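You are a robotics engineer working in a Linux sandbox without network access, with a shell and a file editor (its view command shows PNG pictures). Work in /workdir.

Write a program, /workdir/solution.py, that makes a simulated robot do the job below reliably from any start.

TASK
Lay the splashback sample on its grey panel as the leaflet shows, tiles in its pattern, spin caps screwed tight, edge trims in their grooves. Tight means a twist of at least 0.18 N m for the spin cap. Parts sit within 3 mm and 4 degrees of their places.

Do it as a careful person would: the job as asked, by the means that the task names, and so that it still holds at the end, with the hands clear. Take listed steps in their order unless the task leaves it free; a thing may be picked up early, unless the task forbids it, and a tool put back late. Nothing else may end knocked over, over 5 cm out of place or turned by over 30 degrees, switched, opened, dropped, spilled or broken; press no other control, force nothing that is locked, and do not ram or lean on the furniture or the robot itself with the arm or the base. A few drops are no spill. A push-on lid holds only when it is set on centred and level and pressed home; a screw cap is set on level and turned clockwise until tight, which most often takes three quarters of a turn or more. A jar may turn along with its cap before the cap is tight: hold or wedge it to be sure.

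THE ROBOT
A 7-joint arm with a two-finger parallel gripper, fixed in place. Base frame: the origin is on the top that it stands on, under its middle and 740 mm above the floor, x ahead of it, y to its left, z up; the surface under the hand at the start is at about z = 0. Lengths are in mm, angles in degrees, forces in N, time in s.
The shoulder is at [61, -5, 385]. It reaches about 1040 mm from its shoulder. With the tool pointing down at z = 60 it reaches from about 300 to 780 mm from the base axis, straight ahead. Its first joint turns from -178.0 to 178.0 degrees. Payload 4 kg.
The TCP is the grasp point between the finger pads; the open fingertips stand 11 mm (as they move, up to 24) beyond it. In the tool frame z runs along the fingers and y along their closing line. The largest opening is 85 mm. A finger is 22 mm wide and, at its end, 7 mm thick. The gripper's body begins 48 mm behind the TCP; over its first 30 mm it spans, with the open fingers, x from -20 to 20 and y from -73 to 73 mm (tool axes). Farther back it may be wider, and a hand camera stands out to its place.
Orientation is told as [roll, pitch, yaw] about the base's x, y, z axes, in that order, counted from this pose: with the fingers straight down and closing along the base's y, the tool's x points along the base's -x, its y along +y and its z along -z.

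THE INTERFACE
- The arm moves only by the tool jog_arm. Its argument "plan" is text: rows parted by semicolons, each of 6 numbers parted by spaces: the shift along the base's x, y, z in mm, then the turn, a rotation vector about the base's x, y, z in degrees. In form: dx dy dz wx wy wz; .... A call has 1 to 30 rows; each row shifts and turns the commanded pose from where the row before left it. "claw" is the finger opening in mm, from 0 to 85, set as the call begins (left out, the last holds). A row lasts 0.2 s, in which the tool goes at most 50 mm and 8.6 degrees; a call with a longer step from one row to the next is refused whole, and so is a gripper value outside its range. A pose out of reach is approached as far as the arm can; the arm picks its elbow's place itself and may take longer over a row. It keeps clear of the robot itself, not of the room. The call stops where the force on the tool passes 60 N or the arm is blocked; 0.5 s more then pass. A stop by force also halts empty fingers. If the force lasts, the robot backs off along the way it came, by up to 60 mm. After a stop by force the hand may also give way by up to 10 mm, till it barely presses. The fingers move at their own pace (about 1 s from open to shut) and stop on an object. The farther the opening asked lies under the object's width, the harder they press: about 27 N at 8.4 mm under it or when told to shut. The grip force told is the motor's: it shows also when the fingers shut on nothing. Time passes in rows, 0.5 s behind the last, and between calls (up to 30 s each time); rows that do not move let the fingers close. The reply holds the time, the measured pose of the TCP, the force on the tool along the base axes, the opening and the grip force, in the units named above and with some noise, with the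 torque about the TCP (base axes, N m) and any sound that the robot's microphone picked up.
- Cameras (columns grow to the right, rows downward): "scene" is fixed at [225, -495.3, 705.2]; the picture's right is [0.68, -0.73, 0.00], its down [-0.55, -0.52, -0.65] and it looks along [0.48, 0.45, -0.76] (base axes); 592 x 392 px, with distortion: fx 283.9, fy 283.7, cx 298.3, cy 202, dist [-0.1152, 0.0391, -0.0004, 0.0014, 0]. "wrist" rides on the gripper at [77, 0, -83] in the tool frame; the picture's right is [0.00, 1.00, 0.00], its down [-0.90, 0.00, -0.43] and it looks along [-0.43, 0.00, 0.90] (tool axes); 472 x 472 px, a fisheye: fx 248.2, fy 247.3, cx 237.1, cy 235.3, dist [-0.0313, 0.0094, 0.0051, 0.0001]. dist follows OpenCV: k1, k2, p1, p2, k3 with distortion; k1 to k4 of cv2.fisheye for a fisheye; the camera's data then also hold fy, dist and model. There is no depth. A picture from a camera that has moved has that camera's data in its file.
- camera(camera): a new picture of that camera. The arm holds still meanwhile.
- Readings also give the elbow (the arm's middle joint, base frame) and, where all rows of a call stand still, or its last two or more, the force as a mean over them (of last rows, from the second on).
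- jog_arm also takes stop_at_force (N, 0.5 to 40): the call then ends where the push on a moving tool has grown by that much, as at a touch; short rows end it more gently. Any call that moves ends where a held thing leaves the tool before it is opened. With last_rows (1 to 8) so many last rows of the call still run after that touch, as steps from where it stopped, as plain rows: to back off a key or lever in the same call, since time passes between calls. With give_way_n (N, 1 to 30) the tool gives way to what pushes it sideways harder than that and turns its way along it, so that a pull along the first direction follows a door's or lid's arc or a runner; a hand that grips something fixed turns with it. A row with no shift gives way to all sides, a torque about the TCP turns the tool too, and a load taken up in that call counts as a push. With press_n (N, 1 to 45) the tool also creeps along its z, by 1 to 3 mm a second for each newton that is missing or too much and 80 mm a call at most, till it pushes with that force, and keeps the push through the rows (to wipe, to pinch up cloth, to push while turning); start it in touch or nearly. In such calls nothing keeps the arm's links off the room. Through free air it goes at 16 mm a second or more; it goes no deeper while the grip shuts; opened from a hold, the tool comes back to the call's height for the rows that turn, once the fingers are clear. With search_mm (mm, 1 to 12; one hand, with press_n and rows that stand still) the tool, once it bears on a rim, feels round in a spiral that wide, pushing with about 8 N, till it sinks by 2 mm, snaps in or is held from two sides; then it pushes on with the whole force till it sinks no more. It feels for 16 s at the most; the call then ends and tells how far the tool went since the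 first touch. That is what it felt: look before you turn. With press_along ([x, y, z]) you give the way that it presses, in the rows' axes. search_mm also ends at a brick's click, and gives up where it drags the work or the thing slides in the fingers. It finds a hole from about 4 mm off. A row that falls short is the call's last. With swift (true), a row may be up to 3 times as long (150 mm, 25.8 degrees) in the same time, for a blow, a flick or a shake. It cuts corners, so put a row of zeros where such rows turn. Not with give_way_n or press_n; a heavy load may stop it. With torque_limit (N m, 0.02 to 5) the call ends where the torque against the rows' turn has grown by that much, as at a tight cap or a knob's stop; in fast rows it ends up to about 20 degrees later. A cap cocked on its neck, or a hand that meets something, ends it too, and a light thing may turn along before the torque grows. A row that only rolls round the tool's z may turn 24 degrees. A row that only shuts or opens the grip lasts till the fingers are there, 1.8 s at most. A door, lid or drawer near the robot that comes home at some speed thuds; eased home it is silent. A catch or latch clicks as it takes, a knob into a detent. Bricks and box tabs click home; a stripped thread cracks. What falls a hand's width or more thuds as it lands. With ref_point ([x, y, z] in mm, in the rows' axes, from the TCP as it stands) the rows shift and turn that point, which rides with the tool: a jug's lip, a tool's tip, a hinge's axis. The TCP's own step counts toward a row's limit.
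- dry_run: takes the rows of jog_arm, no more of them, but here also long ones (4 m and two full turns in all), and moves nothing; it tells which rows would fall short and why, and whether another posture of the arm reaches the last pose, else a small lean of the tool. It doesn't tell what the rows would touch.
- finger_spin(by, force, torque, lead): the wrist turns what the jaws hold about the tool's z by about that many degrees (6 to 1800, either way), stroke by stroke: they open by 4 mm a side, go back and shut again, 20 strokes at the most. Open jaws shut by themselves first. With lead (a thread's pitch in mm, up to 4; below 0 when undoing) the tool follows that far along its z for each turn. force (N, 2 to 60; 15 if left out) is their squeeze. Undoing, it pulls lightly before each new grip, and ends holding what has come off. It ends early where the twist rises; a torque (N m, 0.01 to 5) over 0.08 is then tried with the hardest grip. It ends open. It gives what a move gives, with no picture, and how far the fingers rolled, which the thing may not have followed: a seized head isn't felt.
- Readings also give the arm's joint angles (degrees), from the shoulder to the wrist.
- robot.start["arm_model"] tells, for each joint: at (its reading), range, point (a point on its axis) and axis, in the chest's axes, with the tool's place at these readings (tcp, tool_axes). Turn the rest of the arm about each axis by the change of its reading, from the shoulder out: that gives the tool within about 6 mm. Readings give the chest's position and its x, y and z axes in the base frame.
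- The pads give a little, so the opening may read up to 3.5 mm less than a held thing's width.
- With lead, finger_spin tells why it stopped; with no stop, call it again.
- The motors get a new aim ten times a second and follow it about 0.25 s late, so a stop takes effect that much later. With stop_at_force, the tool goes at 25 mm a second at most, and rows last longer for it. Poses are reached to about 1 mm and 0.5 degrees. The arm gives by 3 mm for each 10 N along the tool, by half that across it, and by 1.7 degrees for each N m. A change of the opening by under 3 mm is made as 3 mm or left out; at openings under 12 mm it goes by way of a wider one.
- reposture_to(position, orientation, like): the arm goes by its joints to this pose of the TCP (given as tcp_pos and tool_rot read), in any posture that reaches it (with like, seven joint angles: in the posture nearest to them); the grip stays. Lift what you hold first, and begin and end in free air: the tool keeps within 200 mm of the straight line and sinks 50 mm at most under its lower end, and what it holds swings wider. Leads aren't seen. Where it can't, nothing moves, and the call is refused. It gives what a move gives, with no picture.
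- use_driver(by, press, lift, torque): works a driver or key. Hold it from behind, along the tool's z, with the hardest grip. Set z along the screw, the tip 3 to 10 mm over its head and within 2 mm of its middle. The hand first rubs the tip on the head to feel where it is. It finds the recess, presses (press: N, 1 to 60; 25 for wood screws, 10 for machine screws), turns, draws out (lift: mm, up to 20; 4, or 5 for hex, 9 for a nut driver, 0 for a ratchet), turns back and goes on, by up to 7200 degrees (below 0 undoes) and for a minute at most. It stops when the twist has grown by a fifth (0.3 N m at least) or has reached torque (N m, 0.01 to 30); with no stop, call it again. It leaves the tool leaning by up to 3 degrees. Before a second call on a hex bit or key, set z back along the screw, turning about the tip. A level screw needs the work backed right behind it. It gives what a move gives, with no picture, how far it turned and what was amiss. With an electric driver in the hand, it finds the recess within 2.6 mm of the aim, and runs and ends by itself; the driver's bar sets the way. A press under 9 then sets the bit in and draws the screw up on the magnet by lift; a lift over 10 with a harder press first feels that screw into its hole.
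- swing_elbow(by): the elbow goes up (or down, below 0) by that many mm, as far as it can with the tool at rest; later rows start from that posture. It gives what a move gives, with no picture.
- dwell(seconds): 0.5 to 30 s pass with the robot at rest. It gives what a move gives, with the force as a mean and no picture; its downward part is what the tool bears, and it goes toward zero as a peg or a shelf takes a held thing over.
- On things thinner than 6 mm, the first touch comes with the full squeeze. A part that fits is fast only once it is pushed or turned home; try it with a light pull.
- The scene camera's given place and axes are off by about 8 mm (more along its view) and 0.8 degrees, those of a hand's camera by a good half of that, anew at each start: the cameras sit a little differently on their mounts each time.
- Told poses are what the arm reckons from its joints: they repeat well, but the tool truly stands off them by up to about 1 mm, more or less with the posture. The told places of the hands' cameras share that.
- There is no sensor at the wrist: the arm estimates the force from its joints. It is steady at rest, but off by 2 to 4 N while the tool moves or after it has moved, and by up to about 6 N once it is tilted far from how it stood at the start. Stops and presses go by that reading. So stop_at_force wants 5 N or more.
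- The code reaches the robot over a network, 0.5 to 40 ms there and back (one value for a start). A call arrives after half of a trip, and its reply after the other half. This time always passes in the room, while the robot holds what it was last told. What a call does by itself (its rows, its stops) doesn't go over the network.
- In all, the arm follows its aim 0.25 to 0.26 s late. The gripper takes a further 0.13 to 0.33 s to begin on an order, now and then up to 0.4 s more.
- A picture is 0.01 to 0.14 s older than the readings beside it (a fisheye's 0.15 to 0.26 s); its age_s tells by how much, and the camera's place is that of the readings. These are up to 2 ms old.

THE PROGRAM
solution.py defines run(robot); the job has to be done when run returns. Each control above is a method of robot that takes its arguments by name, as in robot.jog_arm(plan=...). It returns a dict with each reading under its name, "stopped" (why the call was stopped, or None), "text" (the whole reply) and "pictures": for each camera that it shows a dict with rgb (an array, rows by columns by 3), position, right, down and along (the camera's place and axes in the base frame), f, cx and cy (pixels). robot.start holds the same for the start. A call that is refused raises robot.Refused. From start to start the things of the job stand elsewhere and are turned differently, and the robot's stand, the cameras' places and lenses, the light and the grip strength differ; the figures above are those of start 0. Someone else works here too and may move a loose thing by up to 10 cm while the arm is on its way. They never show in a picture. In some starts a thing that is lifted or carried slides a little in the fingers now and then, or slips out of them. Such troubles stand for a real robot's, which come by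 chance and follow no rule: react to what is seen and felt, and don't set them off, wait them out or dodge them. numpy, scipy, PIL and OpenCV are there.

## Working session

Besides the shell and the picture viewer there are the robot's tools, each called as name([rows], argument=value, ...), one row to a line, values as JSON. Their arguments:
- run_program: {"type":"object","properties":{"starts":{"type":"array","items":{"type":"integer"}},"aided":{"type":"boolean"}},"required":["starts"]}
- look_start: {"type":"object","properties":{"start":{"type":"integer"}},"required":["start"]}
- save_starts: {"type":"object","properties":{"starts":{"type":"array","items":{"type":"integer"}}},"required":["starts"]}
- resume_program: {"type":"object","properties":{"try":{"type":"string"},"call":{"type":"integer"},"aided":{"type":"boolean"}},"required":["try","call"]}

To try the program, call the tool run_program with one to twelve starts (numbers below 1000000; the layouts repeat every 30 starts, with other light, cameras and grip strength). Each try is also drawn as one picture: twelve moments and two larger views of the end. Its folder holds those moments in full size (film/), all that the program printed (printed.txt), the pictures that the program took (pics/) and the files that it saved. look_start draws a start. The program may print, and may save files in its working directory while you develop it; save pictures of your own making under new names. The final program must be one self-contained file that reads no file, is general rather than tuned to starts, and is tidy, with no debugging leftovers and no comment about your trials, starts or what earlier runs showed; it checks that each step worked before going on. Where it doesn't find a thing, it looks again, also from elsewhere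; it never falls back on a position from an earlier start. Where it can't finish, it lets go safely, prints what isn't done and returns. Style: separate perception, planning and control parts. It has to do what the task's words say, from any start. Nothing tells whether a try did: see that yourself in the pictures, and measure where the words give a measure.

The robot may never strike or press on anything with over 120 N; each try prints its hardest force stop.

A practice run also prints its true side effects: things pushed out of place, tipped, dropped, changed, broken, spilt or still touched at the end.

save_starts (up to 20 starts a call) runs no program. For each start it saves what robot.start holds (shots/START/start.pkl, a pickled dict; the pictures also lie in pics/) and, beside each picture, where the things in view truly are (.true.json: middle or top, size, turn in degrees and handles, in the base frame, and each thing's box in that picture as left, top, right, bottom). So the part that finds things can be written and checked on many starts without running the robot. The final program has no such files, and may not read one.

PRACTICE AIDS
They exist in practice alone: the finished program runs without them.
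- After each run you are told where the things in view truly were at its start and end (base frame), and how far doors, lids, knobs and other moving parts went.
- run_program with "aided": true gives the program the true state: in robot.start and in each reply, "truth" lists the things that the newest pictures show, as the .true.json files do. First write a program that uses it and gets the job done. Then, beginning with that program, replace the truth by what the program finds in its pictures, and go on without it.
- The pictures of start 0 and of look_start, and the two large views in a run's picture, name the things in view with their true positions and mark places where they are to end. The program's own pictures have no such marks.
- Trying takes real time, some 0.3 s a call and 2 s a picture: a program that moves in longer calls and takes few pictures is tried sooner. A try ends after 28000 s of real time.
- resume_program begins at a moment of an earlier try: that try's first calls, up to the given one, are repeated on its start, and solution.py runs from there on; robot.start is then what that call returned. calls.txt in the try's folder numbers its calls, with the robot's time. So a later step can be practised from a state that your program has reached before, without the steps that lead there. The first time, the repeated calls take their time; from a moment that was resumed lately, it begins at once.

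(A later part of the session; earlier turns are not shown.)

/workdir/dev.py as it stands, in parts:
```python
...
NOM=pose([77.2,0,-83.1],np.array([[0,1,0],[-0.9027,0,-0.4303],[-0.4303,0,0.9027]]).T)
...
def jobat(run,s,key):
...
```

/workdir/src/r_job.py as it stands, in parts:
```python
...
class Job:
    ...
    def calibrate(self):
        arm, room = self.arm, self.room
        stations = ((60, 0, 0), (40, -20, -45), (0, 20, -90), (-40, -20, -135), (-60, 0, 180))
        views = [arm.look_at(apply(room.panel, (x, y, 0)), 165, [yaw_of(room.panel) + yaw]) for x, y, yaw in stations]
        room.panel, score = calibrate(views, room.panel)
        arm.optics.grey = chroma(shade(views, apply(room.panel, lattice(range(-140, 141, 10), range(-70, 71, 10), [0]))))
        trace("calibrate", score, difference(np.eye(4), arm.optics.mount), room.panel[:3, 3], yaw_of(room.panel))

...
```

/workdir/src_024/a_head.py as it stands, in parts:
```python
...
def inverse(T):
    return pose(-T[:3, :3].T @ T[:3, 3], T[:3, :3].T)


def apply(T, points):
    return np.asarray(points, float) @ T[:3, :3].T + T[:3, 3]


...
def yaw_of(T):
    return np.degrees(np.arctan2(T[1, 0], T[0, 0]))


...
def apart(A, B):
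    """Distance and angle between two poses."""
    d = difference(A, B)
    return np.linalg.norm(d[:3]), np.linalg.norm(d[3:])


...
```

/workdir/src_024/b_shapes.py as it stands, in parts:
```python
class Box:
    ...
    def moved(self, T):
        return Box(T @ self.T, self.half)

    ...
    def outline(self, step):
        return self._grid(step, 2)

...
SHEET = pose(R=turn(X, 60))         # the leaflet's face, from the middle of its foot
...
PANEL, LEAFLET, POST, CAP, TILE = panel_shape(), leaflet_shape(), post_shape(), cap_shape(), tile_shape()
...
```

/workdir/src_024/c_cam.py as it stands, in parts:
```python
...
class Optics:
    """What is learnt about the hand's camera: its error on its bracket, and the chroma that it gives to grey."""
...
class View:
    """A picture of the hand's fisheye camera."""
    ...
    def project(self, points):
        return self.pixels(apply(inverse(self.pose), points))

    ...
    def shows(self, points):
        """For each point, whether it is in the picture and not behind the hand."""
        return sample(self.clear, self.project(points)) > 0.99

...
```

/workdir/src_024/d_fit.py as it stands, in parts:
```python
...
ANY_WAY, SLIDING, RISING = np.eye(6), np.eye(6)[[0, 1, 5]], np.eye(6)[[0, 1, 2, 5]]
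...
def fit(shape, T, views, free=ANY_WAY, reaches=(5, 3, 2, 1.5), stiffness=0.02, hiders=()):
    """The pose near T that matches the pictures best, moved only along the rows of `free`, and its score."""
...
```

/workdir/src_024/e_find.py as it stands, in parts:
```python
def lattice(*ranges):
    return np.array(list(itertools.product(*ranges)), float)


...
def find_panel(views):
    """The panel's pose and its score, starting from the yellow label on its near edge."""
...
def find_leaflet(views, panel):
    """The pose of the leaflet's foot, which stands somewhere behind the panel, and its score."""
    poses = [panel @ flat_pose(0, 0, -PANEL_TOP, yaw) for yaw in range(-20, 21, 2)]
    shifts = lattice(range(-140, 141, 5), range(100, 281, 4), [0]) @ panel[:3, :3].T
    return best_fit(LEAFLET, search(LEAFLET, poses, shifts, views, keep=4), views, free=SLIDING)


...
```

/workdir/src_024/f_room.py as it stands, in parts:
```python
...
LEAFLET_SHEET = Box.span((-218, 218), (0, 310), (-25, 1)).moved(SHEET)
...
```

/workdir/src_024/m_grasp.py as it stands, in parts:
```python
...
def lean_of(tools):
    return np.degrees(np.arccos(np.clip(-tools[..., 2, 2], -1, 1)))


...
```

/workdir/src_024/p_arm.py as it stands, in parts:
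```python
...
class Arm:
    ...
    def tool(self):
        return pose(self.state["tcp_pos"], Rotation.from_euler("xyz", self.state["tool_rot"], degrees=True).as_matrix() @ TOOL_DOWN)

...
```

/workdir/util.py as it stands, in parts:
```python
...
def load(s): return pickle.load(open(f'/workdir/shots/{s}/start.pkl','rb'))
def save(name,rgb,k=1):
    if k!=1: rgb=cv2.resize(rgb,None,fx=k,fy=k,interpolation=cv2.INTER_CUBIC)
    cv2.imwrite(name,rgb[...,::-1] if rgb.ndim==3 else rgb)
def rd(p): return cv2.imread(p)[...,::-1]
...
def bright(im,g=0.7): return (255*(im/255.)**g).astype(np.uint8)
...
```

```bash
cd /workdir && grep -n "^#\|REFUSED\|stopped\|fell short" runs/025_start324/trace.txt | cut -c1-260 | head -150
```

```text
1:# ===== long trim 1191
11:# examined short trim False 0.74 [ 741.22 -140.62   21.59] 64.45 None
20:# examined short trim False 0.69 [ 733.3  -121.36   22.5 ] 0.00 None
29:# examined long trim False 0.62 [ 752.44 -222.32   16.68] 40.47 None
42:# examined long trim True 0.60 [ 768.07 -251.57   22.5 ] 0.00 None
43:# plan 5.31 slot 20.00 20.00 12
47:# pick long trim [ 767.67 -252.1    22.5 ] 0.00 0.60 [-0.4  -0.53  0.   -0.    0.   -0.03] None
52:# TROUBLE the part slipped out of the fingers
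53:# ===== long trim 1255
61:# ===== long trim 1264
70:# examined short trim True 0.55 [ 829.3  -216.49   27.5 ] 180.00 None
79:# examined short trim True 0.65 [ 764.71 -147.48   22.5 ] 0.00 None
100:# examined long trim False 0.72 [ 715.24 -298.46   12.5 ] 180.00 None
109:# examined short trim True 0.61 [ 764.77 -147.61   22.5 ] 0.00 None
139:# examined long trim False 0.45 [462.97 112.    36.5 ] 0.00 None
177:# examined long trim False 0.54 [425.25 188.32  57.39] 34.12 None
196:# TROUBLE no long trim was found that can be taken
197:# ===== long trim 1453
205:# ===== long trim 1462
238:# examined long trim False 0.50 [469.24 132.57  12.5 ] 0.00 None
272:# examined long trim False 0.40 [543.48 106.82  48.75] 122.89 None
284:   1575 repo 3395.1 [776.6, -85.8, 87.1] [-0.7, -0.1, -172.1] F [-7.1, -4.0, 4.6] M 0.33 g 85.8 0.9 [-7, 80, -1, 20, 0, 80, 15]  it fell short 
285:# TROUBLE the arm was stopped on its way
286:# ===== long trim 1575
288:   1577 jog_ 3397.0 [778.5, -79.5, 106.5] [-0.2, -0.1, -172.6] F [1.0, 2.2, -3.0] M 0.07 g 85.1 0.1   it fell short 
298:# ===== long trim 1590
299:   1591 repo 3482.6 [781.8, -39.2, 91.4] [-0.7, -0.2, -174.4] F [-16.1, -4.8, 8.3] M 0.87 g 85.5 0.2 [-2, 80, 12, 20, -13, 81, 12]  it fell short 
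300:# TROUBLE the arm was stopped on its way
301:# ===== long trim 1591
303:   1593 jog_ 3484.3 [787.3, -33.6, 106.5] [-0.1, 0.3, -175.3] F [0.7, 1.7, -0.6] M -0.02 g 85.5 0.4   it fell short 
313:# ===== long trim 1606
314:# TROUBLE there is no clear way
315:# ===== long trim 1606
323:# ===== long trim 1615
332:# examined short trim False 0.52 [515.49 -61.49  30.27] 174.44 None
333:# plan 25.31 park 44.00 46.00 25.00
337:# pick long trim [ 901.33 -304.39   21.  ] 90.00 0.63 [0. 0. 0. 0. 0. 0.] None
342:# TROUBLE the fingers did not shut on the long trim
343:# ===== long trim 1635
351:# ===== long trim 1644
360:# examined long trim True 0.69 [ 780.34 -369.64   22.5 ] 0.00 None
361:# TROUBLE there is no clear way
362:# ===== long trim 1656
370:# ===== long trim 1665
371:# TROUBLE there is no clear way
372:# ===== long trim 1665
380:# ===== long trim 1674
389:# examined long trim True 0.68 [ 780.18 -369.5    22.5 ] 0.00 None
398:# examined short trim False 0.34 [ 858.54 -112.85   12.82] 95.29 None
399:# plan 5.70 slot 20.00 20.00 12
403:# pick long trim [ 779.37 -369.72   22.5 ] 0.00 0.68 [-0.81 -0.22  0.   -0.    0.   -0.06] None
410:# sight 0.63 [-0.2   0.08  0.02  0.01 -0.03 -0.06]
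417:# sight 0.64 [ 0.48  0.63  0.01  0.11  0.   -0.05]
418:# panel 0.65 [ 0.12  0.21 -0.38  0.    0.    0.14]
420:   1718 jog_ 3837.9 [458.8, 119.7, 68.9] [0.2, 20.0, -49.1] F [0.8, 2.3, -2.5] M 0.32 g 11.8 39.9  {'stop_at_force': 9.0} stopped in row 11: the force on the tool changed by as much as was asked; the commanded pose now lies on the row's line, as far along 
421:   1719 jog_ 3839.2 [458.8, 119.6, 68.9] [0.2, 20.0, -49.1] F [0.6, 2.1, -3.1] M 0.32 g 11.8 39.6  {'stop_at_force': 9.0} stopped in row 4: the force on the tool changed by as much as was asked; the commanded pose now lies on the row's line, as far along a
423:# panel 0.57 [ 0.42 -0.22  0.19  0.    0.   -0.16]
424:# touch [-0.37 -0.37 -0.19  0.07  0.02  0.14] [454.5  125.33  24.  ] None
430:   1727 jog_ 3849.6 [453.2, 114.2, 68.7] [0.3, 20.0, -49.0] F [0.7, 2.4, 0.3] M 0.34 g 11.8 39.9  {'stop_at_force': 7.0} stopped in row 5: the force on the tool changed by as much as was asked; the commanded pose now lies on the row's line, as far along as
431:   1728 jog_ 3850.7 [453.0, 114.1, 68.6] [0.2, 19.9, -49.1] F [1.7, 2.8, -1.7] M 0.38 g 11.8 39.7  {'stop_at_force': 7.0} stopped in row 3: the force on the tool changed by as much as was asked; the commanded pose now lies on the row's line, as far along a
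432:# lowered 4.70 4.70 [-0.57 -0.48 -4.7   0.08  0.07  0.01]
434:# sight 0.72 [ 0.23  0.09  0.02  0.05 -0.01 -0.18]
435:# inserted [-0.14  0.83  4.75  0.02 -0.11  0.17] None
438:   1733 jog_ 3856.6 [458.8, 119.5, 69.0] [0.3, 20.0, -49.6] F [1.2, 1.8, -1.1] M 0.39 g 11.8 39.7  {'stop_at_force': 9.0} stopped in row 11: the force on the tool changed by as much as was asked; the commanded pose now lies on the row's line, as far along 
439:   1734 jog_ 3857.9 [459.0, 119.5, 69.0] [0.3, 20.0, -49.6] F [1.3, 2.8, -2.0] M 0.44 g 11.8 40.4  {'stop_at_force': 9.0} stopped in row 4: the force on the tool changed by as much as was asked; the commanded pose now lies on the row's line, as far along a
441:# panel 0.58 [0.05 0.22 0.08 0.   0.   0.06]
442:# touch [ 0.09 -0.22  0.21  0.11  0.01  0.04] [454.47 125.52  24.  ] None
448:   1742 jog_ 3869.0 [464.3, 100.1, 68.7] [0.6, 19.4, -49.3] F [0.4, 2.1, -2.2] M 0.34 g 11.8 40.2  {'stop_at_force': 7.0} stopped in row 6: the force on the tool changed by as much as was asked; the commanded pose now lies on the row's line, as far along a
449:   1743 jog_ 3870.2 [464.5, 100.0, 68.6] [0.3, 19.3, -49.4] F [0.3, 3.3, -2.6] M 0.39 g 11.8 40.0  {'stop_at_force': 7.0} stopped in row 3: the force on the tool changed by as much as was asked; the commanded pose now lies on the row's line, as far along a
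450:# lowered 4.60 4.60 [-11.8   13.65  -4.6    0.53   0.46   0.22]
451:   1744 jog_ 3871.5 [464.9, 99.8, 66.5] [0.3, 19.1, -49.3] F [1.0, 2.8, -1.9] M 0.42 g 11.8 39.7  {'stop_at_force': 7.0} stopped in row 3: the force on the tool changed by as much as was asked; the commanded pose now lies on the row's line, as far along as
452:   1745 jog_ 3872.7 [464.8, 99.9, 66.5] [0.3, 19.1, -49.3] F [0.8, 2.7, -2.3] M 0.35 g 11.8 40.1  {'stop_at_force': 7.0} stopped in row 2: the force on the tool changed by as much as was asked; the commanded pose now lies on the row's line, as far along as
453:# lowered 2.50 2.50 [-12.1   13.75  -2.5    0.68   0.59   0.12]
455:# sight 0.76 [-0.24  0.08  0.02  0.04 -0.02 -0.14]
456:# inserted [19.32  0.17  2.29  0.01 -0.92  0.02] None
459:   1750 jog_ 3878.8 [458.7, 120.1, 68.4] [0.1, 20.3, -49.4] F [1.0, 3.1, -1.7] M 0.39 g 11.8 39.4  {'stop_at_force': 9.0} stopped in row 11: the force on the tool changed by as much as was asked; the commanded pose now lies on the row's line, as far along 
460:   1751 jog_ 3880.2 [458.7, 120.0, 68.4] [0.1, 20.3, -49.4] F [0.7, 3.8, -2.1] M 0.4 g 11.8 39.6  {'stop_at_force': 9.0} stopped in row 4: the force on the tool changed by as much as was asked; the commanded pose now lies on the row's line, as far along as
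462:# panel 0.58 [-0.21 -0.38  0.24  0.    0.   -0.13]
463:# touch [ 0.26 -0.19 -0.61 -0.19 -0.28  0.02] [453.92 125.97  24.  ] None
467:   1757 jog_ 3888.1 [441.8, 126.3, 66.3] [-0.1, 21.1, -49.5] F [1.7, 0.8, -0.6] M 0.32 g 11.8 39.6  {'stop_at_force': 7.0} stopped in row 6: the force on the tool changed by as much as was asked; the commanded pose now lies on the row's line, as far along 
468:   1758 jog_ 3889.2 [441.8, 126.4, 66.3] [-0.1, 21.0, -49.5] F [0.4, 1.7, 0.1] M 0.18 g 11.8 39.6  {'stop_at_force': 7.0} stopped in row 2: the force on the tool changed by as much as was asked; the commanded pose now lies on the row's line, as far along a
469:# lowered 2.90 2.90 [ 11.02 -13.17  -2.9   -0.41  -0.6   -0.  ]
470:   1759 jog_ 3893.0 [454.3, 112.9, 66.2] [-0.3, 21.1, -49.6] F [-1.4, 3.5, -2.6] M 0.13 g 11.8 39.2  {'stop_at_force': 6.0} stopped in row 16: the force on the tool changed by as much as was asked; the commanded pose now lies on the row's line, as far alon
471:   1760 jog_ 3894.6 [454.0, 112.8, 66.0] [0.0, 21.0, -49.4] F [-1.1, 2.1, -4.4] M 0.17 g 11.8 39.9  {'stop_at_force': 6.0} stopped in row 6: the force on the tool changed by as much as was asked; the commanded pose now lies on the row's line, as far along 
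472:# slid True [ 0.56  0.53  2.7  -0.09  0.7   0.07]
474:   1762 jog_ 3896.9 [453.3, 113.7, 64.1] [0.1, 20.0, -49.4] F [0.0, 2.1, -1.5] M 0.26 g 11.8 40.1  {'stop_at_force': 7.0} stopped in row 2: the force on the tool changed by as much as was asked; the commanded pose now lies on the row's line, as far along a
475:   1763 jog_ 3898.1 [453.3, 113.6, 64.0] [0.1, 20.1, -49.4] F [0.6, 2.3, -1.2] M 0.27 g 11.8 39.8  {'stop_at_force': 7.0} stopped in row 2: the force on the tool changed by as much as was asked; the commanded pose now lies on the row's line, as far along a
476:# lowered 0.60 0.60 [-0.48 -0.37 -0.6   0.15  0.13 -0.03]
478:# sight 0.76 [ 0.02  0.08  0.02  0.03 -0.01 -0.12]
479:# inserted [ 0.16  0.68  0.57  0.01 -0.21  0.16] None
495:# examined long trim True 0.59 [447.72 119.59  31.5 ] 0.00 None
496:# RESULT long trim 0.59 [-0.19 -0.04  0.    0.   -0.   -0.05] [447.72 119.59  31.5 ] None
497:# ===== long trim 1786
498:# ===== left trim 1786
508:   1800 repo 3975.6 [769.6, 3.8, 100.7] [-1.2, -1.3, -165.6] F [-30.6, -4.4, 14.3] M 1.13 g 85.5 0.1 [-3, 78, -16, 24, 15, 80, 11]  it fell short 
509:# TROUBLE the arm was stopped on its way
510:# ===== left trim 1800
512:   1802 jog_ 3977.1 [778.6, 3.5, 108.3] [-0.6, -0.4, -166.1] F [-17.2, -3.9, 9.4] M 0.92 g 84.7 0.0   it fell short 
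522:# ===== left trim 1815
527:# TROUBLE there is no clear way
528:# ===== left trim 1821
536:# ===== left trim 1830
557:# examined short trim True 0.62 [ 836.13 -284.82   22.5 ] 0.00 None
566:# examined short trim True 0.72 [ 829.02 -304.26   15.  ] 90.00 None
567:# plan 6.46 slot 20.00 20.00 12
571:# pick short trim [ 835.93 -284.85   22.5 ] 0.00 0.62 [-0.2  -0.03  0.   -0.   -0.   -0.1 ] None
578:# sight 0.62 [-0.48  0.31  0.01  0.09 -0.01 -0.15]
585:# sight 0.63 [ 0.18  0.28  0.01  0.08 -0.   -0.15]
586:# panel 0.62 [ 0.37  0.69 -0.03  0.    0.    0.16]
588:   1892 jog_ 4253.8 [276.6, 195.7, 69.0] [0.1, 20.0, 41.0] F [-0.5, 1.6, -0.4] M 0.13 g 11.8 39.7  {'stop_at_force': 9.0} stopped in row 10: the force on the tool changed by as much as was asked; the commanded pose now lies on the row's line, as far along 
589:   1893 jog_ 4255.0 [276.5, 195.6, 69.0] [0.1, 20.0, 41.0] F [-0.4, 2.3, 0.1] M 0.14 g 11.8 39.3  {'stop_at_force': 9.0} stopped in row 3: the force on the tool changed by as much as was asked; the commanded pose now lies on the row's line, as far along as
591:# panel 0.52 [ 1.   -0.65 -0.16  0.    0.   -0.06]
592:# touch [-0.12 -0.19 -0.2   0.05  0.11 -0.02] [271.09 191.54  24.  ] None
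598:   1901 jog_ 4264.9 [284.0, 188.6, 74.0] [0.2, 20.0, 40.9] F [-1.1, 1.5, 0.3] M 0.0 g 11.8 38.8  {'stop_at_force': 7.0} stopped in row 3: the force on the tool changed by as much as was asked; the commanded pose now lies on the row's line, as far along as 
599:   1902 jog_ 4266.1 [283.8, 188.5, 73.9] [0.2, 20.0, 40.9] F [-0.6, 1.8, 1.1] M -0.03 g 11.8 39.8  {'stop_at_force': 7.0} stopped in row 3: the force on the tool changed by as much as was asked; the commanded pose now lies on the row's line, as far along a
600:# lowered 9.90 9.90 [-0.33 -0.09 -9.9  -0.01 -0.14 -0.23]
602:# sight 0.65 [ 0.19 -0.11  0.01 -0.   -0.01 -0.1 ]
603:# inserted [ 0.05 -0.21  9.97  0.13  0.09  0.32] None
606:   1907 jog_ 4271.7 [277.7, 195.1, 69.1] [-0.1, 20.2, 40.6] F [-0.9, 1.7, 0.6] M 0.23 g 11.8 39.5  {'stop_at_force': 9.0} stopped in row 10: the force on the tool changed by as much as was asked; the commanded pose now lies on the row's line, as far along 
607:   1908 jog_ 4272.9 [277.7, 195.0, 69.0] [-0.1, 20.2, 40.6] F [0.5, 1.1, -0.9] M 0.14 g 11.8 40.0  {'stop_at_force': 9.0} stopped in row 3: the force on the tool changed by as much as was asked; the commanded pose now lies on the row's line, as far along a
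609:# panel 0.53 [-0.65  0.7   0.01  0.    0.    0.07]
610:# touch [-0.3   0.54 -0.02 -0.17 -0.29  0.01] [271.99 191.1   24.  ] None
613:   1913 jog_ 4279.2 [295.1, 199.5, 67.3] [-0.1, 18.3, 40.6] F [1.1, 2.9, -0.2] M 0.05 g 11.8 39.7  {'stop_at_force': 7.0} stopped in row 6: the force on the tool changed by as much as was asked; the commanded pose now lies on the row's line, as far along a
614:   1914 jog_ 4280.3 [295.1, 199.5, 67.3] [-0.1, 18.3, 40.6] F [0.8, 3.4, 0.3] M 0.08 g 11.8 39.9  {'stop_at_force': 7.0} stopped in row 3: the force on the tool changed by as much as was asked; the commanded pose now lies on the row's line, as far along as
615:# lowered 3.30 3.30 [-12.16 -10.64  -3.3   -1.24   1.44   0.01]
616:   1915 jog_ 4284.4 [281.4, 188.0, 67.7] [-0.1, 17.7, 40.7] F [2.4, 3.0, -2.0] M 0.1 g 11.8 39.8  {'stop_at_force': 6.0} stopped in row 18: the force on the tool changed by as much as was asked; the commanded pose now lies on the row's line, as far along a
617:   1916 jog_ 4285.8 [281.6, 187.9, 67.6] [-0.2, 17.9, 40.6] F [1.3, 4.4, -0.4] M 0.15 g 11.8 39.9  {'stop_at_force': 6.0} stopped in row 4: the force on the tool changed by as much as was asked; the commanded pose now lies on the row's line, as far along a
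618:# slid True [ 0.17  0.07  3.36 -0.11 -2.3   0.02]
621:# lowered 0.00 0.00 [-0.16 -0.34 -0.   -0.14  0.01 -0.05]
623:# sight 0.66 [ 0.29 -0.07  0.01 -0.01 -0.01 -0.03]
624:# inserted [ 0.21  0.24 -0.02  0.11 -0.11  0.08] None
639:# examined short trim True 0.56 [277.31 184.36  31.5 ] 0.00 None
640:# RESULT left trim 0.56 [-0.27 -0.59  0.    0.    0.   -0.09] [277.31 184.36  31.5 ] None
641:# ===== left trim 1940
642:# ===== right trim 1940
654:# examined short trim True 0.59 [ 828.85 -304.16   15.  ] 90.00 None
669:# shoved short trim [39.77 -4.31  0.  ] [0. 0. 0.] [(array([ 862.5, -308.8,   15. ]), None)]
670:# ===== right trim 1971
679:# examined short trim True 0.67 [ 862.28 -308.75   15.  ] 90.00 None
688:# examined short trim True 0.64 [ 862.41 -308.71   15.  ] 90.00 None
703:# shoved short trim [39.78 -4.17  0.  ] [0. 0. 0.] []
704:# ===== right trim 2011
715:   2027 repo 4585.5 [760.2, 8.0, 107.6] [-2.2, -0.1, 102.5] F [-22.9, -1.9, 15.7] M 0.57 g 84.4 0.0 [0, 70, 1, 41, -1, 67, -77]  it fell short 
716:# TROUBLE the arm was stopped on its way
717:# ===== right trim 2027
725:# ===== right trim 2036
732:   2046 repo 4649.4 [760.4, 7.2, 107.4] [-2.2, -0.1, 102.3] F [-24.0, -1.3, 16.9] M 0.47 g 84.4 0.0 [5, 70, 16, 41, -17, 68, -71]  it fell short 
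733:# TROUBLE the arm was stopped on its way
734:# ===== right trim 2046
742:# ===== right trim 2055
```

View /workdir/runs/025_start324/film.png

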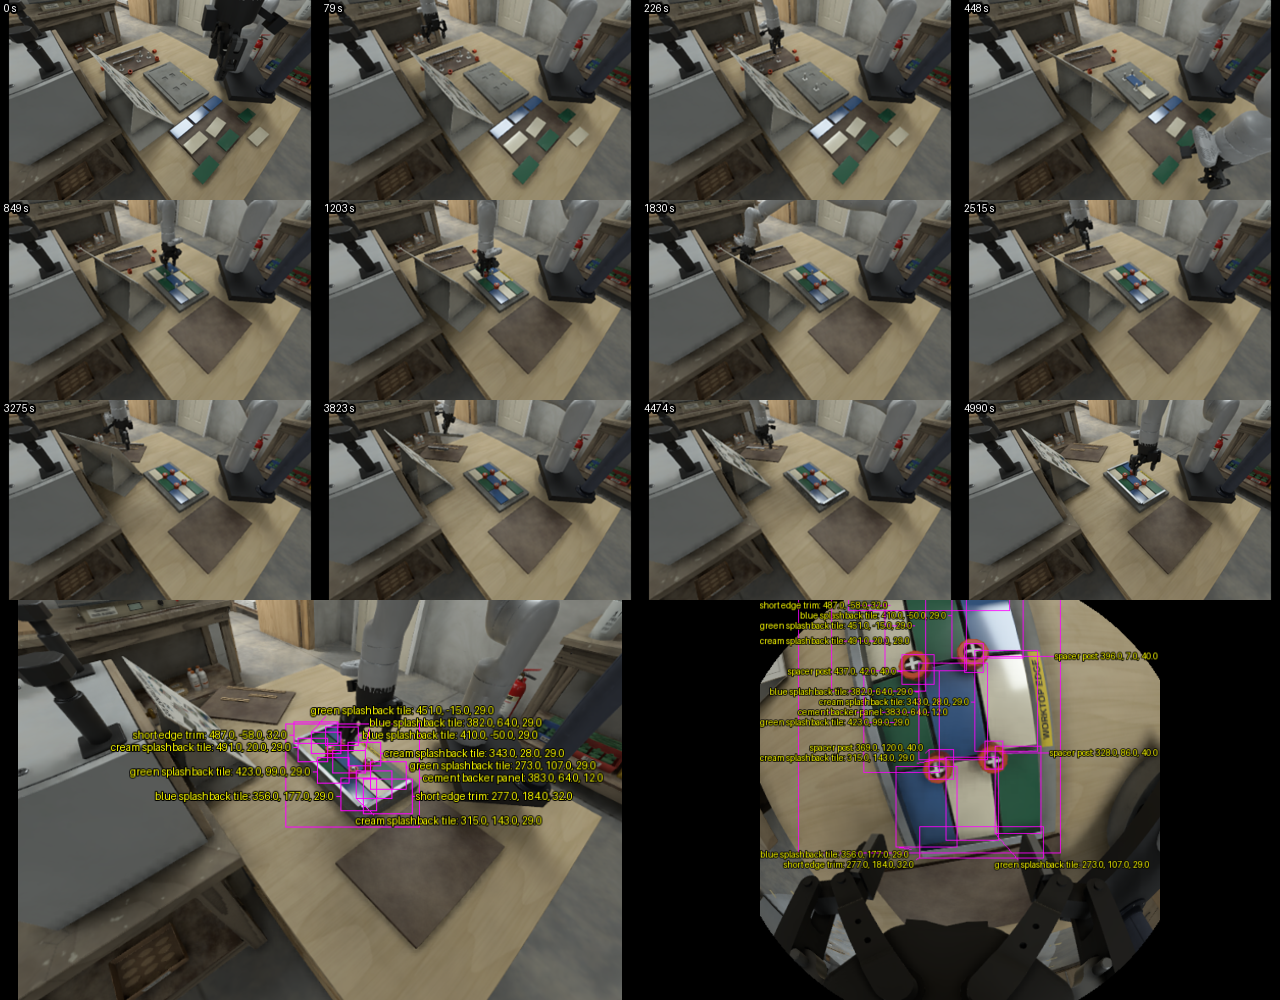

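```bash
cd /workdir && sed -n 43,56p runs/025_start324/trace.txt | cut -c1-230; sed -n '274,300p' runs/025_start324/trace.txt | cut -c1-200; sed -n '742,800p' runs/025_start324/trace.txt | grep "^#\|short" | cut -c1-200; cat > a37.py <<'EOF'
from dev import *
job=jobat('025',324,None); room=job.room; S=pickle.load(open('s324.pkl','rb')); L=S['leaflet']
import re
calls=[l['call'] for l in job.log]
print(room.leaflet[:3,3],yaw_of(room.leaflet))
ims=[]
for i,l in enumerate(job.log):
    v=job.view(i); pts=apply(L@SHEET,lattice(range(-200,201,40),range(20,300,40),[0])); sh=np.mean(v.shows(pts))
    if sh>0.3: print(i,l['call'],l['state']['t'],round(sh,2),end=' | ')
EOF
python3 a37.py; sed -n 1,75p src/e_find.py
```

```text
# plan 5.31 slot 20.00 20.00 12
   1247 jog_ 2315.2 [698.1, -270.3, 94.2] [0.0, 0.0, 118.7] F [0.7, 2.3, -1.7] M 0.1 g 84.7 0.0  {'claw': 85.0}   
   1248 repo 2321.2 [761.7, -255.0, 105.0] [0.0, 20.1, -150.1] F [1.3, 1.9, -2.5] M 0.09 g 84.7 0.0 [-28, 70, -2, 44, -18, 56, 66]   
   pic 18
# pick long trim [ 767.67 -252.1    22.5 ] 0.00 0.60 [-0.4  -0.53  0.   -0.    0.   -0.03] None
   1251 jog_ 2323.9 [761.6, -255.0, 104.9] [0.0, 20.0, -150.1] F [1.2, 2.2, -2.4] M 0.08 g 34.0 0.1  {'claw': 34.0}   
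   1252 jog_ 2324.7 [761.7, -256.1, 105.1] [0.0, 20.0, -150.1] F [0.6, 1.8, -2.8] M 0.06 g 34.0 0.1    
   1253 jog_ 2327.3 [761.4, -255.7, 54.7] [0.0, 20.1, -150.1] F [1.6, 1.8, -0.7] M 0.06 g 34.0 0.0  {'stop_at_force': 9.0}  
   1254 jog_ 2328.6 [761.5, -255.8, 54.9] [0.0, 20.1, -150.1] F [2.5, 1.0, -0.7] M 0.11 g 11.8 40.1  {'claw': 0.0}   
# TROUBLE the part slipped out of the fingers
# ===== long trim 1255
   1256 jog_ 2331.3 [761.1, -255.7, 90.2] [0.0, 20.1, -150.1] F [3.6, 1.3, -2.5] M 0.01 g 10.0 0.1  {'claw': 10.0}   
   1257 jog_ 2332.3 [760.7, -255.5, 110.1] [0.1, 20.1, -150.1] F [1.1, 3.4, -2.7] M -0.11 g 10.0 0.1    
   1258 jog_ 2334.1 [760.8, -255.5, 109.5] [0.0, 20.0, -150.1] F [1.9, 3.8, -3.5] M -0.1 g 85.1 0.0  {'claw': 85.0}   
   1560 repo 3361.1 [733.7, -106.2, 103.0] [-0.1, -0.1, 156.8] F [1.1, 2.7, -1.5] M 0.11 g 85.1 0.1 [-9, 69, 0, 44, 0, 67, -14]   
   pic 115
   1563 repo 3366.1 [742.7, -114.3, 102.4] [0.1, -0.1, -143.2] F [0.1, 2.0, -0.6] M 0.09 g 85.1 0.0 [-10, 71, 0, 40, 1, 69, 46]   
   pic 116
   1566 repo 3371.2 [763.2, -155.9, 102.9] [0.0, -0.1, -83.3] F [0.7, 4.5, -1.6] M -0.06 g 85.1 0.1 [-13, 78, -3, 23, 3, 79, 109]   
   pic 117
   1569 repo 3379.3 [772.0, -138.7, 102.7] [-0.1, -0.1, 156.8] F [1.3, 2.9, -1.9] M 0.17 g 85.1 0.0 [-11, 80, 1, 18, -1, 82, -12]   
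   pic 118
   1572 repo 3391.6 [705.0, -99.9, 83.5] [-0.1, 0.0, 157.3] F [2.8, 1.2, -1.4] M 0.1 g 85.1 0.0 [-9, 66, 1, 55, -1, 59, -13]   
   pic 119
   1575 repo 3395.1 [776.6, -85.8, 87.1] [-0.7, -0.1, -172.1] F [-7.1, -4.0, 4.6] M 0.33 g 85.8 0.9 [-7, 80, -1, 20, 0, 80, 15]  it fell short 
# TROUBLE the arm was stopped on its way
# ===== long trim 1575
   1576 jog_ 3395.8 [776.6, -85.8, 87.0] [-0.7, -0.1, -172.1] F [-7.4, -4.2, 4.9] M 0.34 g 85.8 0.9  {'claw': 85.0}   
   1577 jog_ 3397.0 [778.5, -79.5, 106.5] [-0.2, -0.1, -172.6] F [1.0, 2.2, -3.0] M 0.07 g 85.1 0.1   it fell short 
   1578 jog_ 3397.8 [778.4, -79.7, 105.9] [-0.2, -0.2, -172.7] F [0.8, 2.0, -2.9] M 0.07 g 85.1 0.0  {'claw': 85.0}   
   1579 repo 3401.6 [738.4, -152.4, 137.1] [0.1, 0.0, -120.3] F [2.7, 1.9, -0.3] M 0.03 g 85.1 0.1 [-13, 69, -2, 37, 2, 74, 72]   
   pic 120
   1582 repo 3408.3 [705.1, -91.0, 97.5] [-0.2, 0.0, 149.6] F [2.2, 1.0, -1.4] M -0.12 g 85.1 0.1 [-8, 64, 1, 56, -2, 60, -21]   
   pic 121
   1585 repo 3441.0 [637.7, -61.2, 136.6] [0.0, -0.2, 150.2] F [1.4, 2.0, -3.4] M 0.03 g 85.1 0.1 [-6, 53, 1, 76, -1, 52, -23]   
   pic 122
   1588 repo 3447.7 [672.3, -121.8, 96.9] [0.0, -0.2, -120.1] F [0.7, 4.7, -0.8] M 0.08 g 85.1 0.0 [-12, 61, -1, 64, 1, 55, 70]   
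   pic 123
# ===== long trim 1590
   1591 repo 3482.6 [781.8, -39.2, 91.4] [-0.7, -0.2, -174.4] F [-16.1, -4.8, 8.3] M 0.87 g 85.5 0.2 [-2, 80, 12, 20, -13, 81, 12]  it fell short 
# TROUBLE the arm was stopped on its way
# ===== right trim 2055
   2065 repo 4712.6 [760.5, 8.3, 107.9] [-2.3, -0.2, 102.5] F [-24.3, -1.4, 15.5] M 0.39 g 84.4 0.1 [-4, 71, -16, 40, 15, 68, -84]  it fell short 
# TROUBLE the arm was stopped on its way
# ===== right trim 2065
# ===== right trim 2078
# examined short trim False 0.48 [890.27 -35.38  20.68] 117.71 None
# examined short trim True 0.66 [ 897.45 -313.44   15.  ] 90.00 None
# plan 25.69 park 44.00 46.00 25.00
# pick short trim [ 896.33 -314.05   15.  ] 90.00 0.66 [-0.99 -0.63  0.    0.    0.    0.6 ] None
# sight 0.65 [-0.03  0.27  0.01 -0.13 -0.01  0.26]
[517.51 189.3    0.  ] -45.15966626403797
51 1358 2719.7 0.36 | 63 1394 2816.9 0.4 | 72 1422 2941.8 0.34 | 75 1433 2975.1 0.38 | 100 1513 3178.4 0.32 | 102 1521 3204.3 0.36 | 112 1552 3329.7 0.39 | 113 1555 3335.6 0.39 | 114 1558 3349.7 0.36 | 174 1812 4023.8 0.34 | 254 2143 4886.0 0.68 | 255 2150 4897.1 0.68 | 

def lattice(*ranges):
    return np.array(list(itertools.product(*ranges)), float)


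def painted(shape, T, shifts, views, paint, strictness=0.3):
    """For each shift, the share of the shape's upper faces that shows the paint, less what shows it beyond its ends."""
    def share(points):
        pixels = [view.project(points + shifts[:, None]) for view in views]
        return sum(sample(view.paints[paint], at).sum(1) for view, at in zip(views, pixels)) \
            / (1 + sum(sample(view.clear, at).sum(1) for view, at in zip(views, pixels)))

    return share(shape.skin(T)) - (strictness * share(apply(T, shape.beyond)) if len(shape.beyond) else 0)


def search(shape, poses, shifts, views, keep=3, paint=None, points=60):
    """The few best of the given poses, each moved by the shift that lays its edges on those of the pictures."""
    results = []
    for T in poses:
        colour = painted(shape, T, shifts, views, paint) if paint else np.zeros(len(shifts))
        likely = colour >= colour.max() - 0.25
        total, seen = np.zeros(np.sum(likely)), 0.1 * points * len(views)
        for view in views:
            edges = shape.visible(apply(inverse(T), view.pose[:3, 3]))
            edges = edges[::len(edges) // points + 1]
            if len(edges):
                at = apply(T, edges[:, 0])
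                dx, dy = unit(view.project(apply(T, edges[:, 0] + 0.2 * edges[:, 1])) - view.project(at)).T
                pixels = view.project(at + shifts[likely, None])
                total = total + np.einsum("snk,nk->s", sample(view.grain, pixels), np.c_[dx * dx - dy * dy, 2 * dx * dy])
                seen = seen + sample(view.clear, pixels).sum(1)
        merit = total / seen + 0.7 * colour[likely]
        results.append((merit.max(), shifted(T, shifts[likely][merit.argmax()])))
    return [T for _, T in sorted(results, key=lambda result: -result[0])[:keep]]


def facing(views, point, count):
    """The nearest few pictures that show the point."""
    around = point + lattice((-12, 12), (-12, 12), [0])
    return sorted((view for view in views if view.shows(around).all()), key=lambda view: np.linalg.norm(view.pose[:3, 3] - point))[:count]


def best_fit(shape, guesses, views, **options):
    return max((fit(shape, T, views, **options) for T in guesses), key=lambda result: result[1], default=(None, 0.0))


def blobs(mask, least):
    """The pixels (column, row) of each patch of the mask that has at least so many."""
    labels, _ = ndimage.label(mask)
    found = [np.argwhere(labels[box] == n + 1)[:, ::-1] + (box[1].start, box[0].start)
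             for n, box in enumerate(ndimage.find_objects(labels)) if labels[box].size >= least]
    return [pixels.astype(float) for pixels in found if len(pixels) >= least]


def main_axis(points):
    """Middle, heading and spreads (along, across) of points on a level plane."""
    spread, axes = np.linalg.eigh(np.cov(points[:, :2].T))
    return points.mean(0), np.degrees(np.arctan2(axes[1, 1], axes[0, 1])), np.sqrt(12 * np.abs(spread[::-1]))


def find_panel(views):
    """The panel's pose and its score, starting from the yellow label on its near edge."""
    guesses = []
    for view in views:
        r, g, b = np.moveaxis(cv2.GaussianBlur(view.tone, (0, 0), 1.0), 2, 0)
        yellow = np.minimum(r, g + 0.15) - b
        stands_out = yellow - cv2.morphologyEx(yellow, cv2.MORPH_OPEN, np.ones((41, 41), np.uint8))
        for pixels in blobs(cv2.dilate(np.uint8((stands_out > 0.3) & (yellow > 0.5)), np.ones((3, 3))) * view.clear, 60):
            middle, heading, (length, width) = main_axis(view.ground(pixels, PANEL_TOP))
            if 50 < length < 160 and width < 35 and np.hypot(*middle[:2]) < 800:
                poses = [flat_pose(*middle, heading + turned) @ pose((0, 95, 0)) for turned in (-3, 0, 3, 177, 180, 183)]
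                shifts = lattice(range(-24, 25, 4), (-4, 0, 4), [0]) @ turn(Z, heading).T
                guesses += search(PANEL, poses, shifts, [view], keep=1)
    T, score = best_fit(PANEL, guesses, views, free=RISING, reaches=(9, 6, 4, 3, 2))
```

```bash
cd /workdir && sed -n 76,136p src/e_find.py; grep -n "LEAFLET\b\|^def leaflet" -A0 src/*.py | cut -c1-200; cat > a37.py <<'EOF'
from dev import *
job=jobat('025',324,None); room=job.room; L=room.leaflet
ims=[]
for i in (12,16,19,20,33,40,45,51,63,75,112,254):
    v=job.view(i); im=bright(v.rgb.astype(np.uint8),0.8).copy()
    p=LEAFLET_SHEET.moved(L).outline(6); p=p[v.shows(p)]
    for u in v.project(p): cv2.circle(im,(int(u[0]),int(u[1])),1,(255,0,255),-1)
    im=cv2.resize(im,(360,360),interpolation=cv2.INTER_AREA); cv2.putText(im,'%d t%d'%(i,job.log[i]['state']['t']),(4,18),0,0.6,(255,255,0),2); ims.append(im)
save('v/a.png',np.vstack([np.hstack(ims[i:i+4]) for i in (0,4,8)]))
EOF
python3 a37.py; awk '/repo|jog_/ && $1<1575 {f=$0; sub(/.*F \[/,"",f); sub(/\].*/,"",f); split(f,a,","); m=sqrt(a[1]^2+a[2]^2+a[3]^2); if (m>6.5) print substr($0,1,150)}' runs/025_start324/trace.txt | head
```

```text
    return (T if T is None else shifted(T, Z * (PANEL_TOP - T[2, 3]))), score


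def calibrate(views, panel):
    """Work out the camera's error on its bracket from pictures of the panel; returns the panel's pose and a score."""
    optics, shifts = views[0].optics, lattice(range(-16, 17, 2), range(-16, 17, 2), [0])
    poses = [panel @ flat_pose(0, 0, z, yaw) for z in range(-12, 13, 4) for yaw in (-1.5, 0, 1.5)]
    fits = [(view, *best_fit(PANEL, search(PANEL, poses, shifts, [view], 2, points=150), [view])) for view in views]
    seen = [(view, inverse(view.pose) @ T) for view, T, score in fits if score > SURE]
    if not seen:
        return panel, 0.0

    def misfit(x):
        errors = [difference(view.told @ nudged(np.eye(4), x) @ T, nudged(panel, x[6:] @ SLIDING)) for view, T in seen]
        return np.r_[np.ravel(errors * np.array([1, 1, 1, 2, 2, 2])), x[:6] / [4, 4, 8, 0.5, 0.5, 0.5]]

    def relatives(x):
        return [inverse(view.told @ nudged(mount, x)) @ nudged(panel, x[6:] @ SLIDING) for view, _ in seen]

    x = least_squares(misfit, np.zeros(9), loss="soft_l1").x
    mount, panel = nudged(np.eye(4), x), nudged(panel, x[6:] @ SLIDING)
    x, score = adjust(PANEL, [view for view, _ in seen], relatives, np.r_[0.2, 0.2, 0.05, 5, 5, 5, 0, 0, 0], (4, 3, 2, 1.5))
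    optics.mount = nudged(mount, x)
    return nudged(panel, x[6:] @ SLIDING), score


def find_leaflet(views, panel):
    """The pose of the leaflet's foot, which stands somewhere behind the panel, and its score."""
    poses = [panel @ flat_pose(0, 0, -PANEL_TOP, yaw) for yaw in range(-20, 21, 2)]
    shifts = lattice(range(-140, 141, 5), range(100, 281, 4), [0]) @ panel[:3, :3].T
    return best_fit(LEAFLET, search(LEAFLET, poses, shifts, views, keep=4), views, free=SLIDING)


def find_tray(shape, views, leaflet, side):
    """The pose of the tray on that side (-1 is left) of the leaflet, and its score."""
    poses = [leaflet @ flat_pose(340 * side, -120, 0, yaw) for yaw in range(-12, 13)]
    shifts = lattice(range(-72, 73, 4), range(-72, 73, 4), [0]) @ leaflet[:3, :3].T
    views = facing(views, poses[0][:3, 3], 4)
    return best_fit(shape, search(shape, poses, shifts, views), views, free=SLIDING)


COLOURS = ("blue", "green", "cream")
PRINTED_CHROMA = np.array([[-0.30, 0.30], [-0.40, -0.17], [0.05, -0.13]])     # against the paper


def shade(views, points):
    """The median tone at the points, over all pictures that show them."""
    tones = np.concatenate([sample(view.tone, view.project(points))[view.shows(points)] for view in views])
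    return np.median(tones, 0) if len(tones) else None


def read_pattern(views, leaflet):
    """The colour that the leaflet's view from above gives each tile, by (column, row); None if it is unclear."""
    patch, cells = lattice((-8, -4, 0, 4, 8), (-3, 0, 3), [0]), list(itertools.product((-1, 0, 1), repeat=2))
    paper = shade(views, apply(leaflet @ SHEET, patch + (26, 45, 0)))
    tones = [shade(views, apply(leaflet @ SHEET, patch + (103 + 34.5 * i, 48 + 17.9 * j, 0))) for i, j in cells]
    if paper is None or any(tone is None for tone in tones):
        return None
    misfit = np.linalg.norm(chroma(np.array(tones) - paper)[:, None] - PRINTED_CHROMA, axis=2)
    chosen = linear_sum_assignment(np.repeat(misfit, 3, 1))[1] // 3
    return {cell: COLOURS[k] for cell, k in zip(cells, chosen)} if np.sum(chosen != misfit.argmin(1)) == 0 else None
src/b_shapes.py:204:def leaflet_shape():
--
src/b_shapes.py:277:PANEL, LEAFLET, POST, CAP, TILE = panel_shape(), leaflet_shape(), post_shape(), cap_shape(), tile_shape()
--
src/e_find.py:106:    return best_fit(LEAFLET, search(LEAFLET, poses, shifts, views, keep=4), views, free=SLIDING)
```

View /workdir/v/a.png

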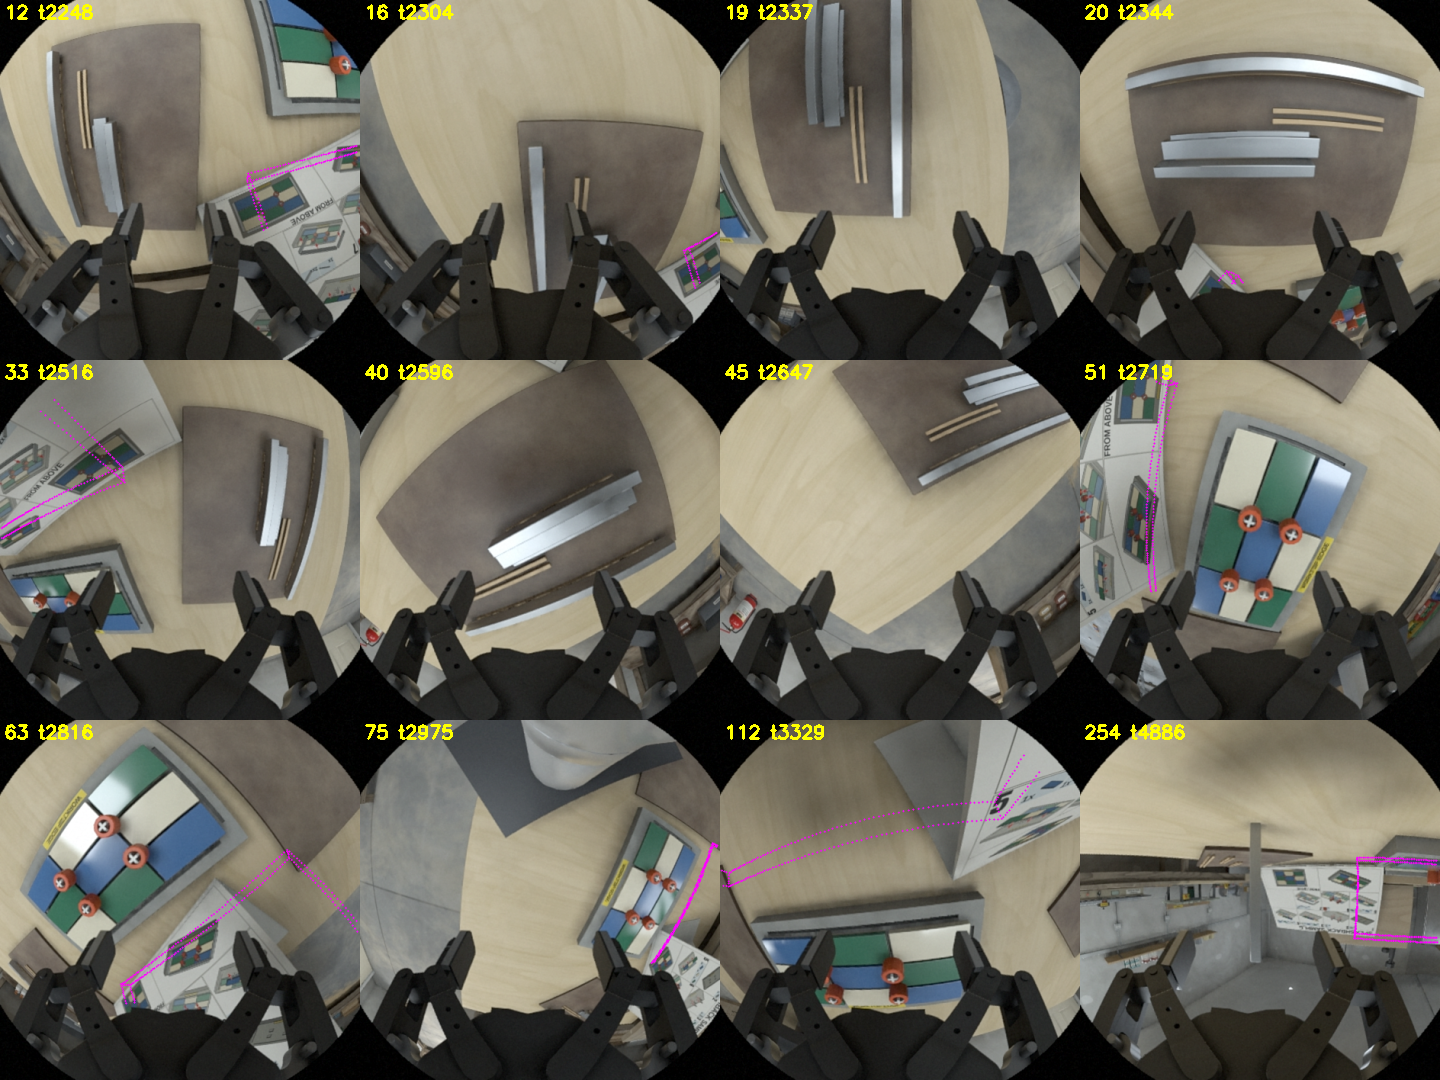

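```bash
cd /workdir && cat > a38.py <<'EOF'
from dev import *
import os
def series(run,s,step):
    d=f'runs/{run}_start{s}/pics/'; fs=sorted((f[:-4] for f in os.listdir(d) if f.endswith('wrist.png')),key=lambda f:int(f.split('_')[0]))[1:]
    cams=[l.split() for l in open(f'runs/{run}_start{s}/calls.txt') if l.split()[-1]=='camera']
    o=Optics()
    def V(f):
        j=json.load(open(d+f+'.json')); j['rgb']=rd(d+f+'.png'); v=View(j,np.eye(4),85,o); return View(j,v.told@inverse(NOM),85,o)
    vs=[V(f) for f in fs[:3]]; panel,_=find_panel(vs[:1]); panel,_=calibrate(vs[1:],panel); L,sc=find_leaflet(vs[1:],panel)
    return fs,cams,V,L,sc
if __name__=='__main__':
    fs,cams,V,L,sc=series('024',324,1); print(L[:3,3],yaw_of(L),sc)
    for f,c in zip(fs,cams):
        if not 1100<float(c[1])<1600: continue
        v=V(f); sh=np.mean(v.shows(apply(L@SHEET,lattice(range(-200,201,20),range(10,300,20),[0]))))
        T,s=fit(LEAFLET,L,[v],SLIDING,(6,3,2))
        print(f,c[:2],v.tool[:3,3].round(),'lean %.0f'%lean_of(v.tool),'shown %.2f score %.2f'%(sh,s),'%.1f'%apart(T,L)[0])
EOF
python3 a38.py; python3 - <<'EOF'
import glob,cv2,numpy as np
ims=[]
for d in sorted(glob.glob('/workdir/runs/02[234]_start*')):
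    fs=sorted(glob.glob(d+'/film/*.png')); a,b=cv2.imread(fs[0]),cv2.imread(fs[-1])
    ga,gb=[cv2.cvtColor(x,cv2.COLOR_BGR2GRAY) for x in (a,b)]
    im=cv2.resize(np.dstack([gb,gb,ga]),(266,176),interpolation=cv2.INTER_AREA); cv2.putText(im,d[-3:],(2,14),0,0.5,(0,255,255),1); ims.append(im)
cv2.imwrite('/workdir/v/a.png',np.vstack([np.hstack(ims[i:i+6]) for i in range(0,36,6)]))
EOF
```

```text
[517.57 189.3    0.  ] -45.16415461522135 0.6503849349078735
728_wrist ['676', '1124.4'] [370. 120.  70.] lean 0 shown 0.10 score 0.00 0.0
735_wrist ['682', '1141.8'] [647. -95. 109.] lean 0 shown 0.03 score 0.11 3.4
738_wrist ['685', '1145.6'] [667. -21.  86.] lean 0 shown 0.10 score 0.10 3.0
745_wrist ['692', '1155.5'] [667. -21.  90.] lean 0 shown 0.10 score 0.10 1.2
748_wrist ['695', '1159.7'] [437.  42. 122.] lean 0 shown 0.23 score 0.07 1.5
751_wrist ['698', '1161.8'] [437.  42. 106.] lean 0 shown 0.18 score 0.07 1.1
759_wrist ['706', '1172.5'] [437.  42.  82.] lean 0 shown 0.14 score 0.08 0.9
764_wrist ['711', '1178.4'] [438.  42. 135.] lean 0 shown 0.27 score 0.06 2.1
773_wrist ['720', '1190.5'] [437.  42.  70.] lean 0 shown 0.11 score 0.10 1.2
800_wrist ['746', '1257.9'] [437.  42.  69.] lean 0 shown 0.11 score 0.11 1.6
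815_wrist ['760', '1292.1'] [437.  42.  68.] lean 0 shown 0.11 score 0.11 2.0
837_wrist ['782', '1335.1'] [437.  42.  70.] lean 0 shown 0.11 score 0.11 1.3
844_wrist ['788', '1350.8'] [ 465. -283.  110.] lean 0 shown 0.00 score 0.00 0.0
847_wrist ['791', '1354.2'] [ 548. -270.   81.] lean 30 shown 0.00 score 0.00 0.0
854_wrist ['798', '1364.3'] [ 547. -270.   87.] lean 26 shown 0.00 score 0.00 0.0
860_wrist ['804', '1373.7'] [ 423. -234.   72.] lean 63 shown 0.83 score 0.09 0.8
863_wrist ['807', '1375.9'] [ 423. -234.   50.] lean 60 shown 0.63 score 0.11 5.6
873_wrist ['817', '1395.0'] [ 428. -295.  109.] lean 0 shown 0.00 score 0.00 0.0
876_wrist ['820', '1398.5'] [ 428. -217.   81.] lean 0 shown 0.00 score 0.00 0.0
884_wrist ['827', '1408.0'] [ 428. -216.   86.] lean 0 shown 0.00 score 0.00 0.0
888_wrist ['831', '1414.9'] [328.  86. 119.] lean 3 shown 0.02 score 0.09 0.1
891_wrist ['834', '1417.1'] [327.  86. 104.] lean 3 shown 0.00 score 0.00 0.0
898_wrist ['841', '1426.9'] [328.  86.  65.] lean 2 shown 0.00 score 0.00 0.0
902_wrist ['845', '1431.0'] [327.  86. 118.] lean 3 shown 0.01 score 0.12 1.3
904_wrist ['847', '1432.8'] [327.  86. 118.] lean 3 shown 0.01 score 0.09 1.9
910_wrist ['853', '1442.3'] [229. 409.  89.] lean 60 shown 0.00 score 0.00 0.0
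913_wrist ['856', '1444.5'] [230. 408.  66.] lean 60 shown 0.00 score 0.00 0.0
924_wrist ['867', '1462.3'] [294. 420. 137.] lean 0 shown 0.05 score 0.00 1.5
927_wrist ['870', '1468.6'] [258. 322.  97.] lean 0 shown 0.25 score 0.16 3.0
934_wrist ['876', '1486.0'] [365.  19. 137.] lean 0 shown 0.17 score 0.10 3.5
937_wrist ['879', '1490.2'] [405.  81.  97.] lean 0 shown 0.07 score 0.10 2.7
940_wrist ['882', '1509.2'] [414. 118. 156.] lean 0 shown 0.30 score 0.10 4.5
943_wrist ['885', '1512.6'] [467. -55. 156.] lean 0 shown 0.13 score 0.10 1.9
946_wrist ['888', '1515.0'] [421.  -2. 156.] lean 0 shown 0.20 score 0.09 2.9
950_wrist ['892', '1550.4'] [304. 412. 119.] lean 0 shown 0.04 score 0.00 0.0
953_wrist ['895', '1556.8'] [219. 419.  90.] lean 30 shown 0.40 score 0.25 4.1
961_wrist ['902', '1567.6'] [221. 418.  95.] lean 30 shown 0.41 score 0.14 4.0
970_wrist ['909', '1580.5'] [239. 386.  82.] lean 60 shown 0.00 score 0.00 0.0
973_wrist ['912', '1582.7'] [240. 386.  59.] lean 60 shown 0.00 score 0.00 0.0
```

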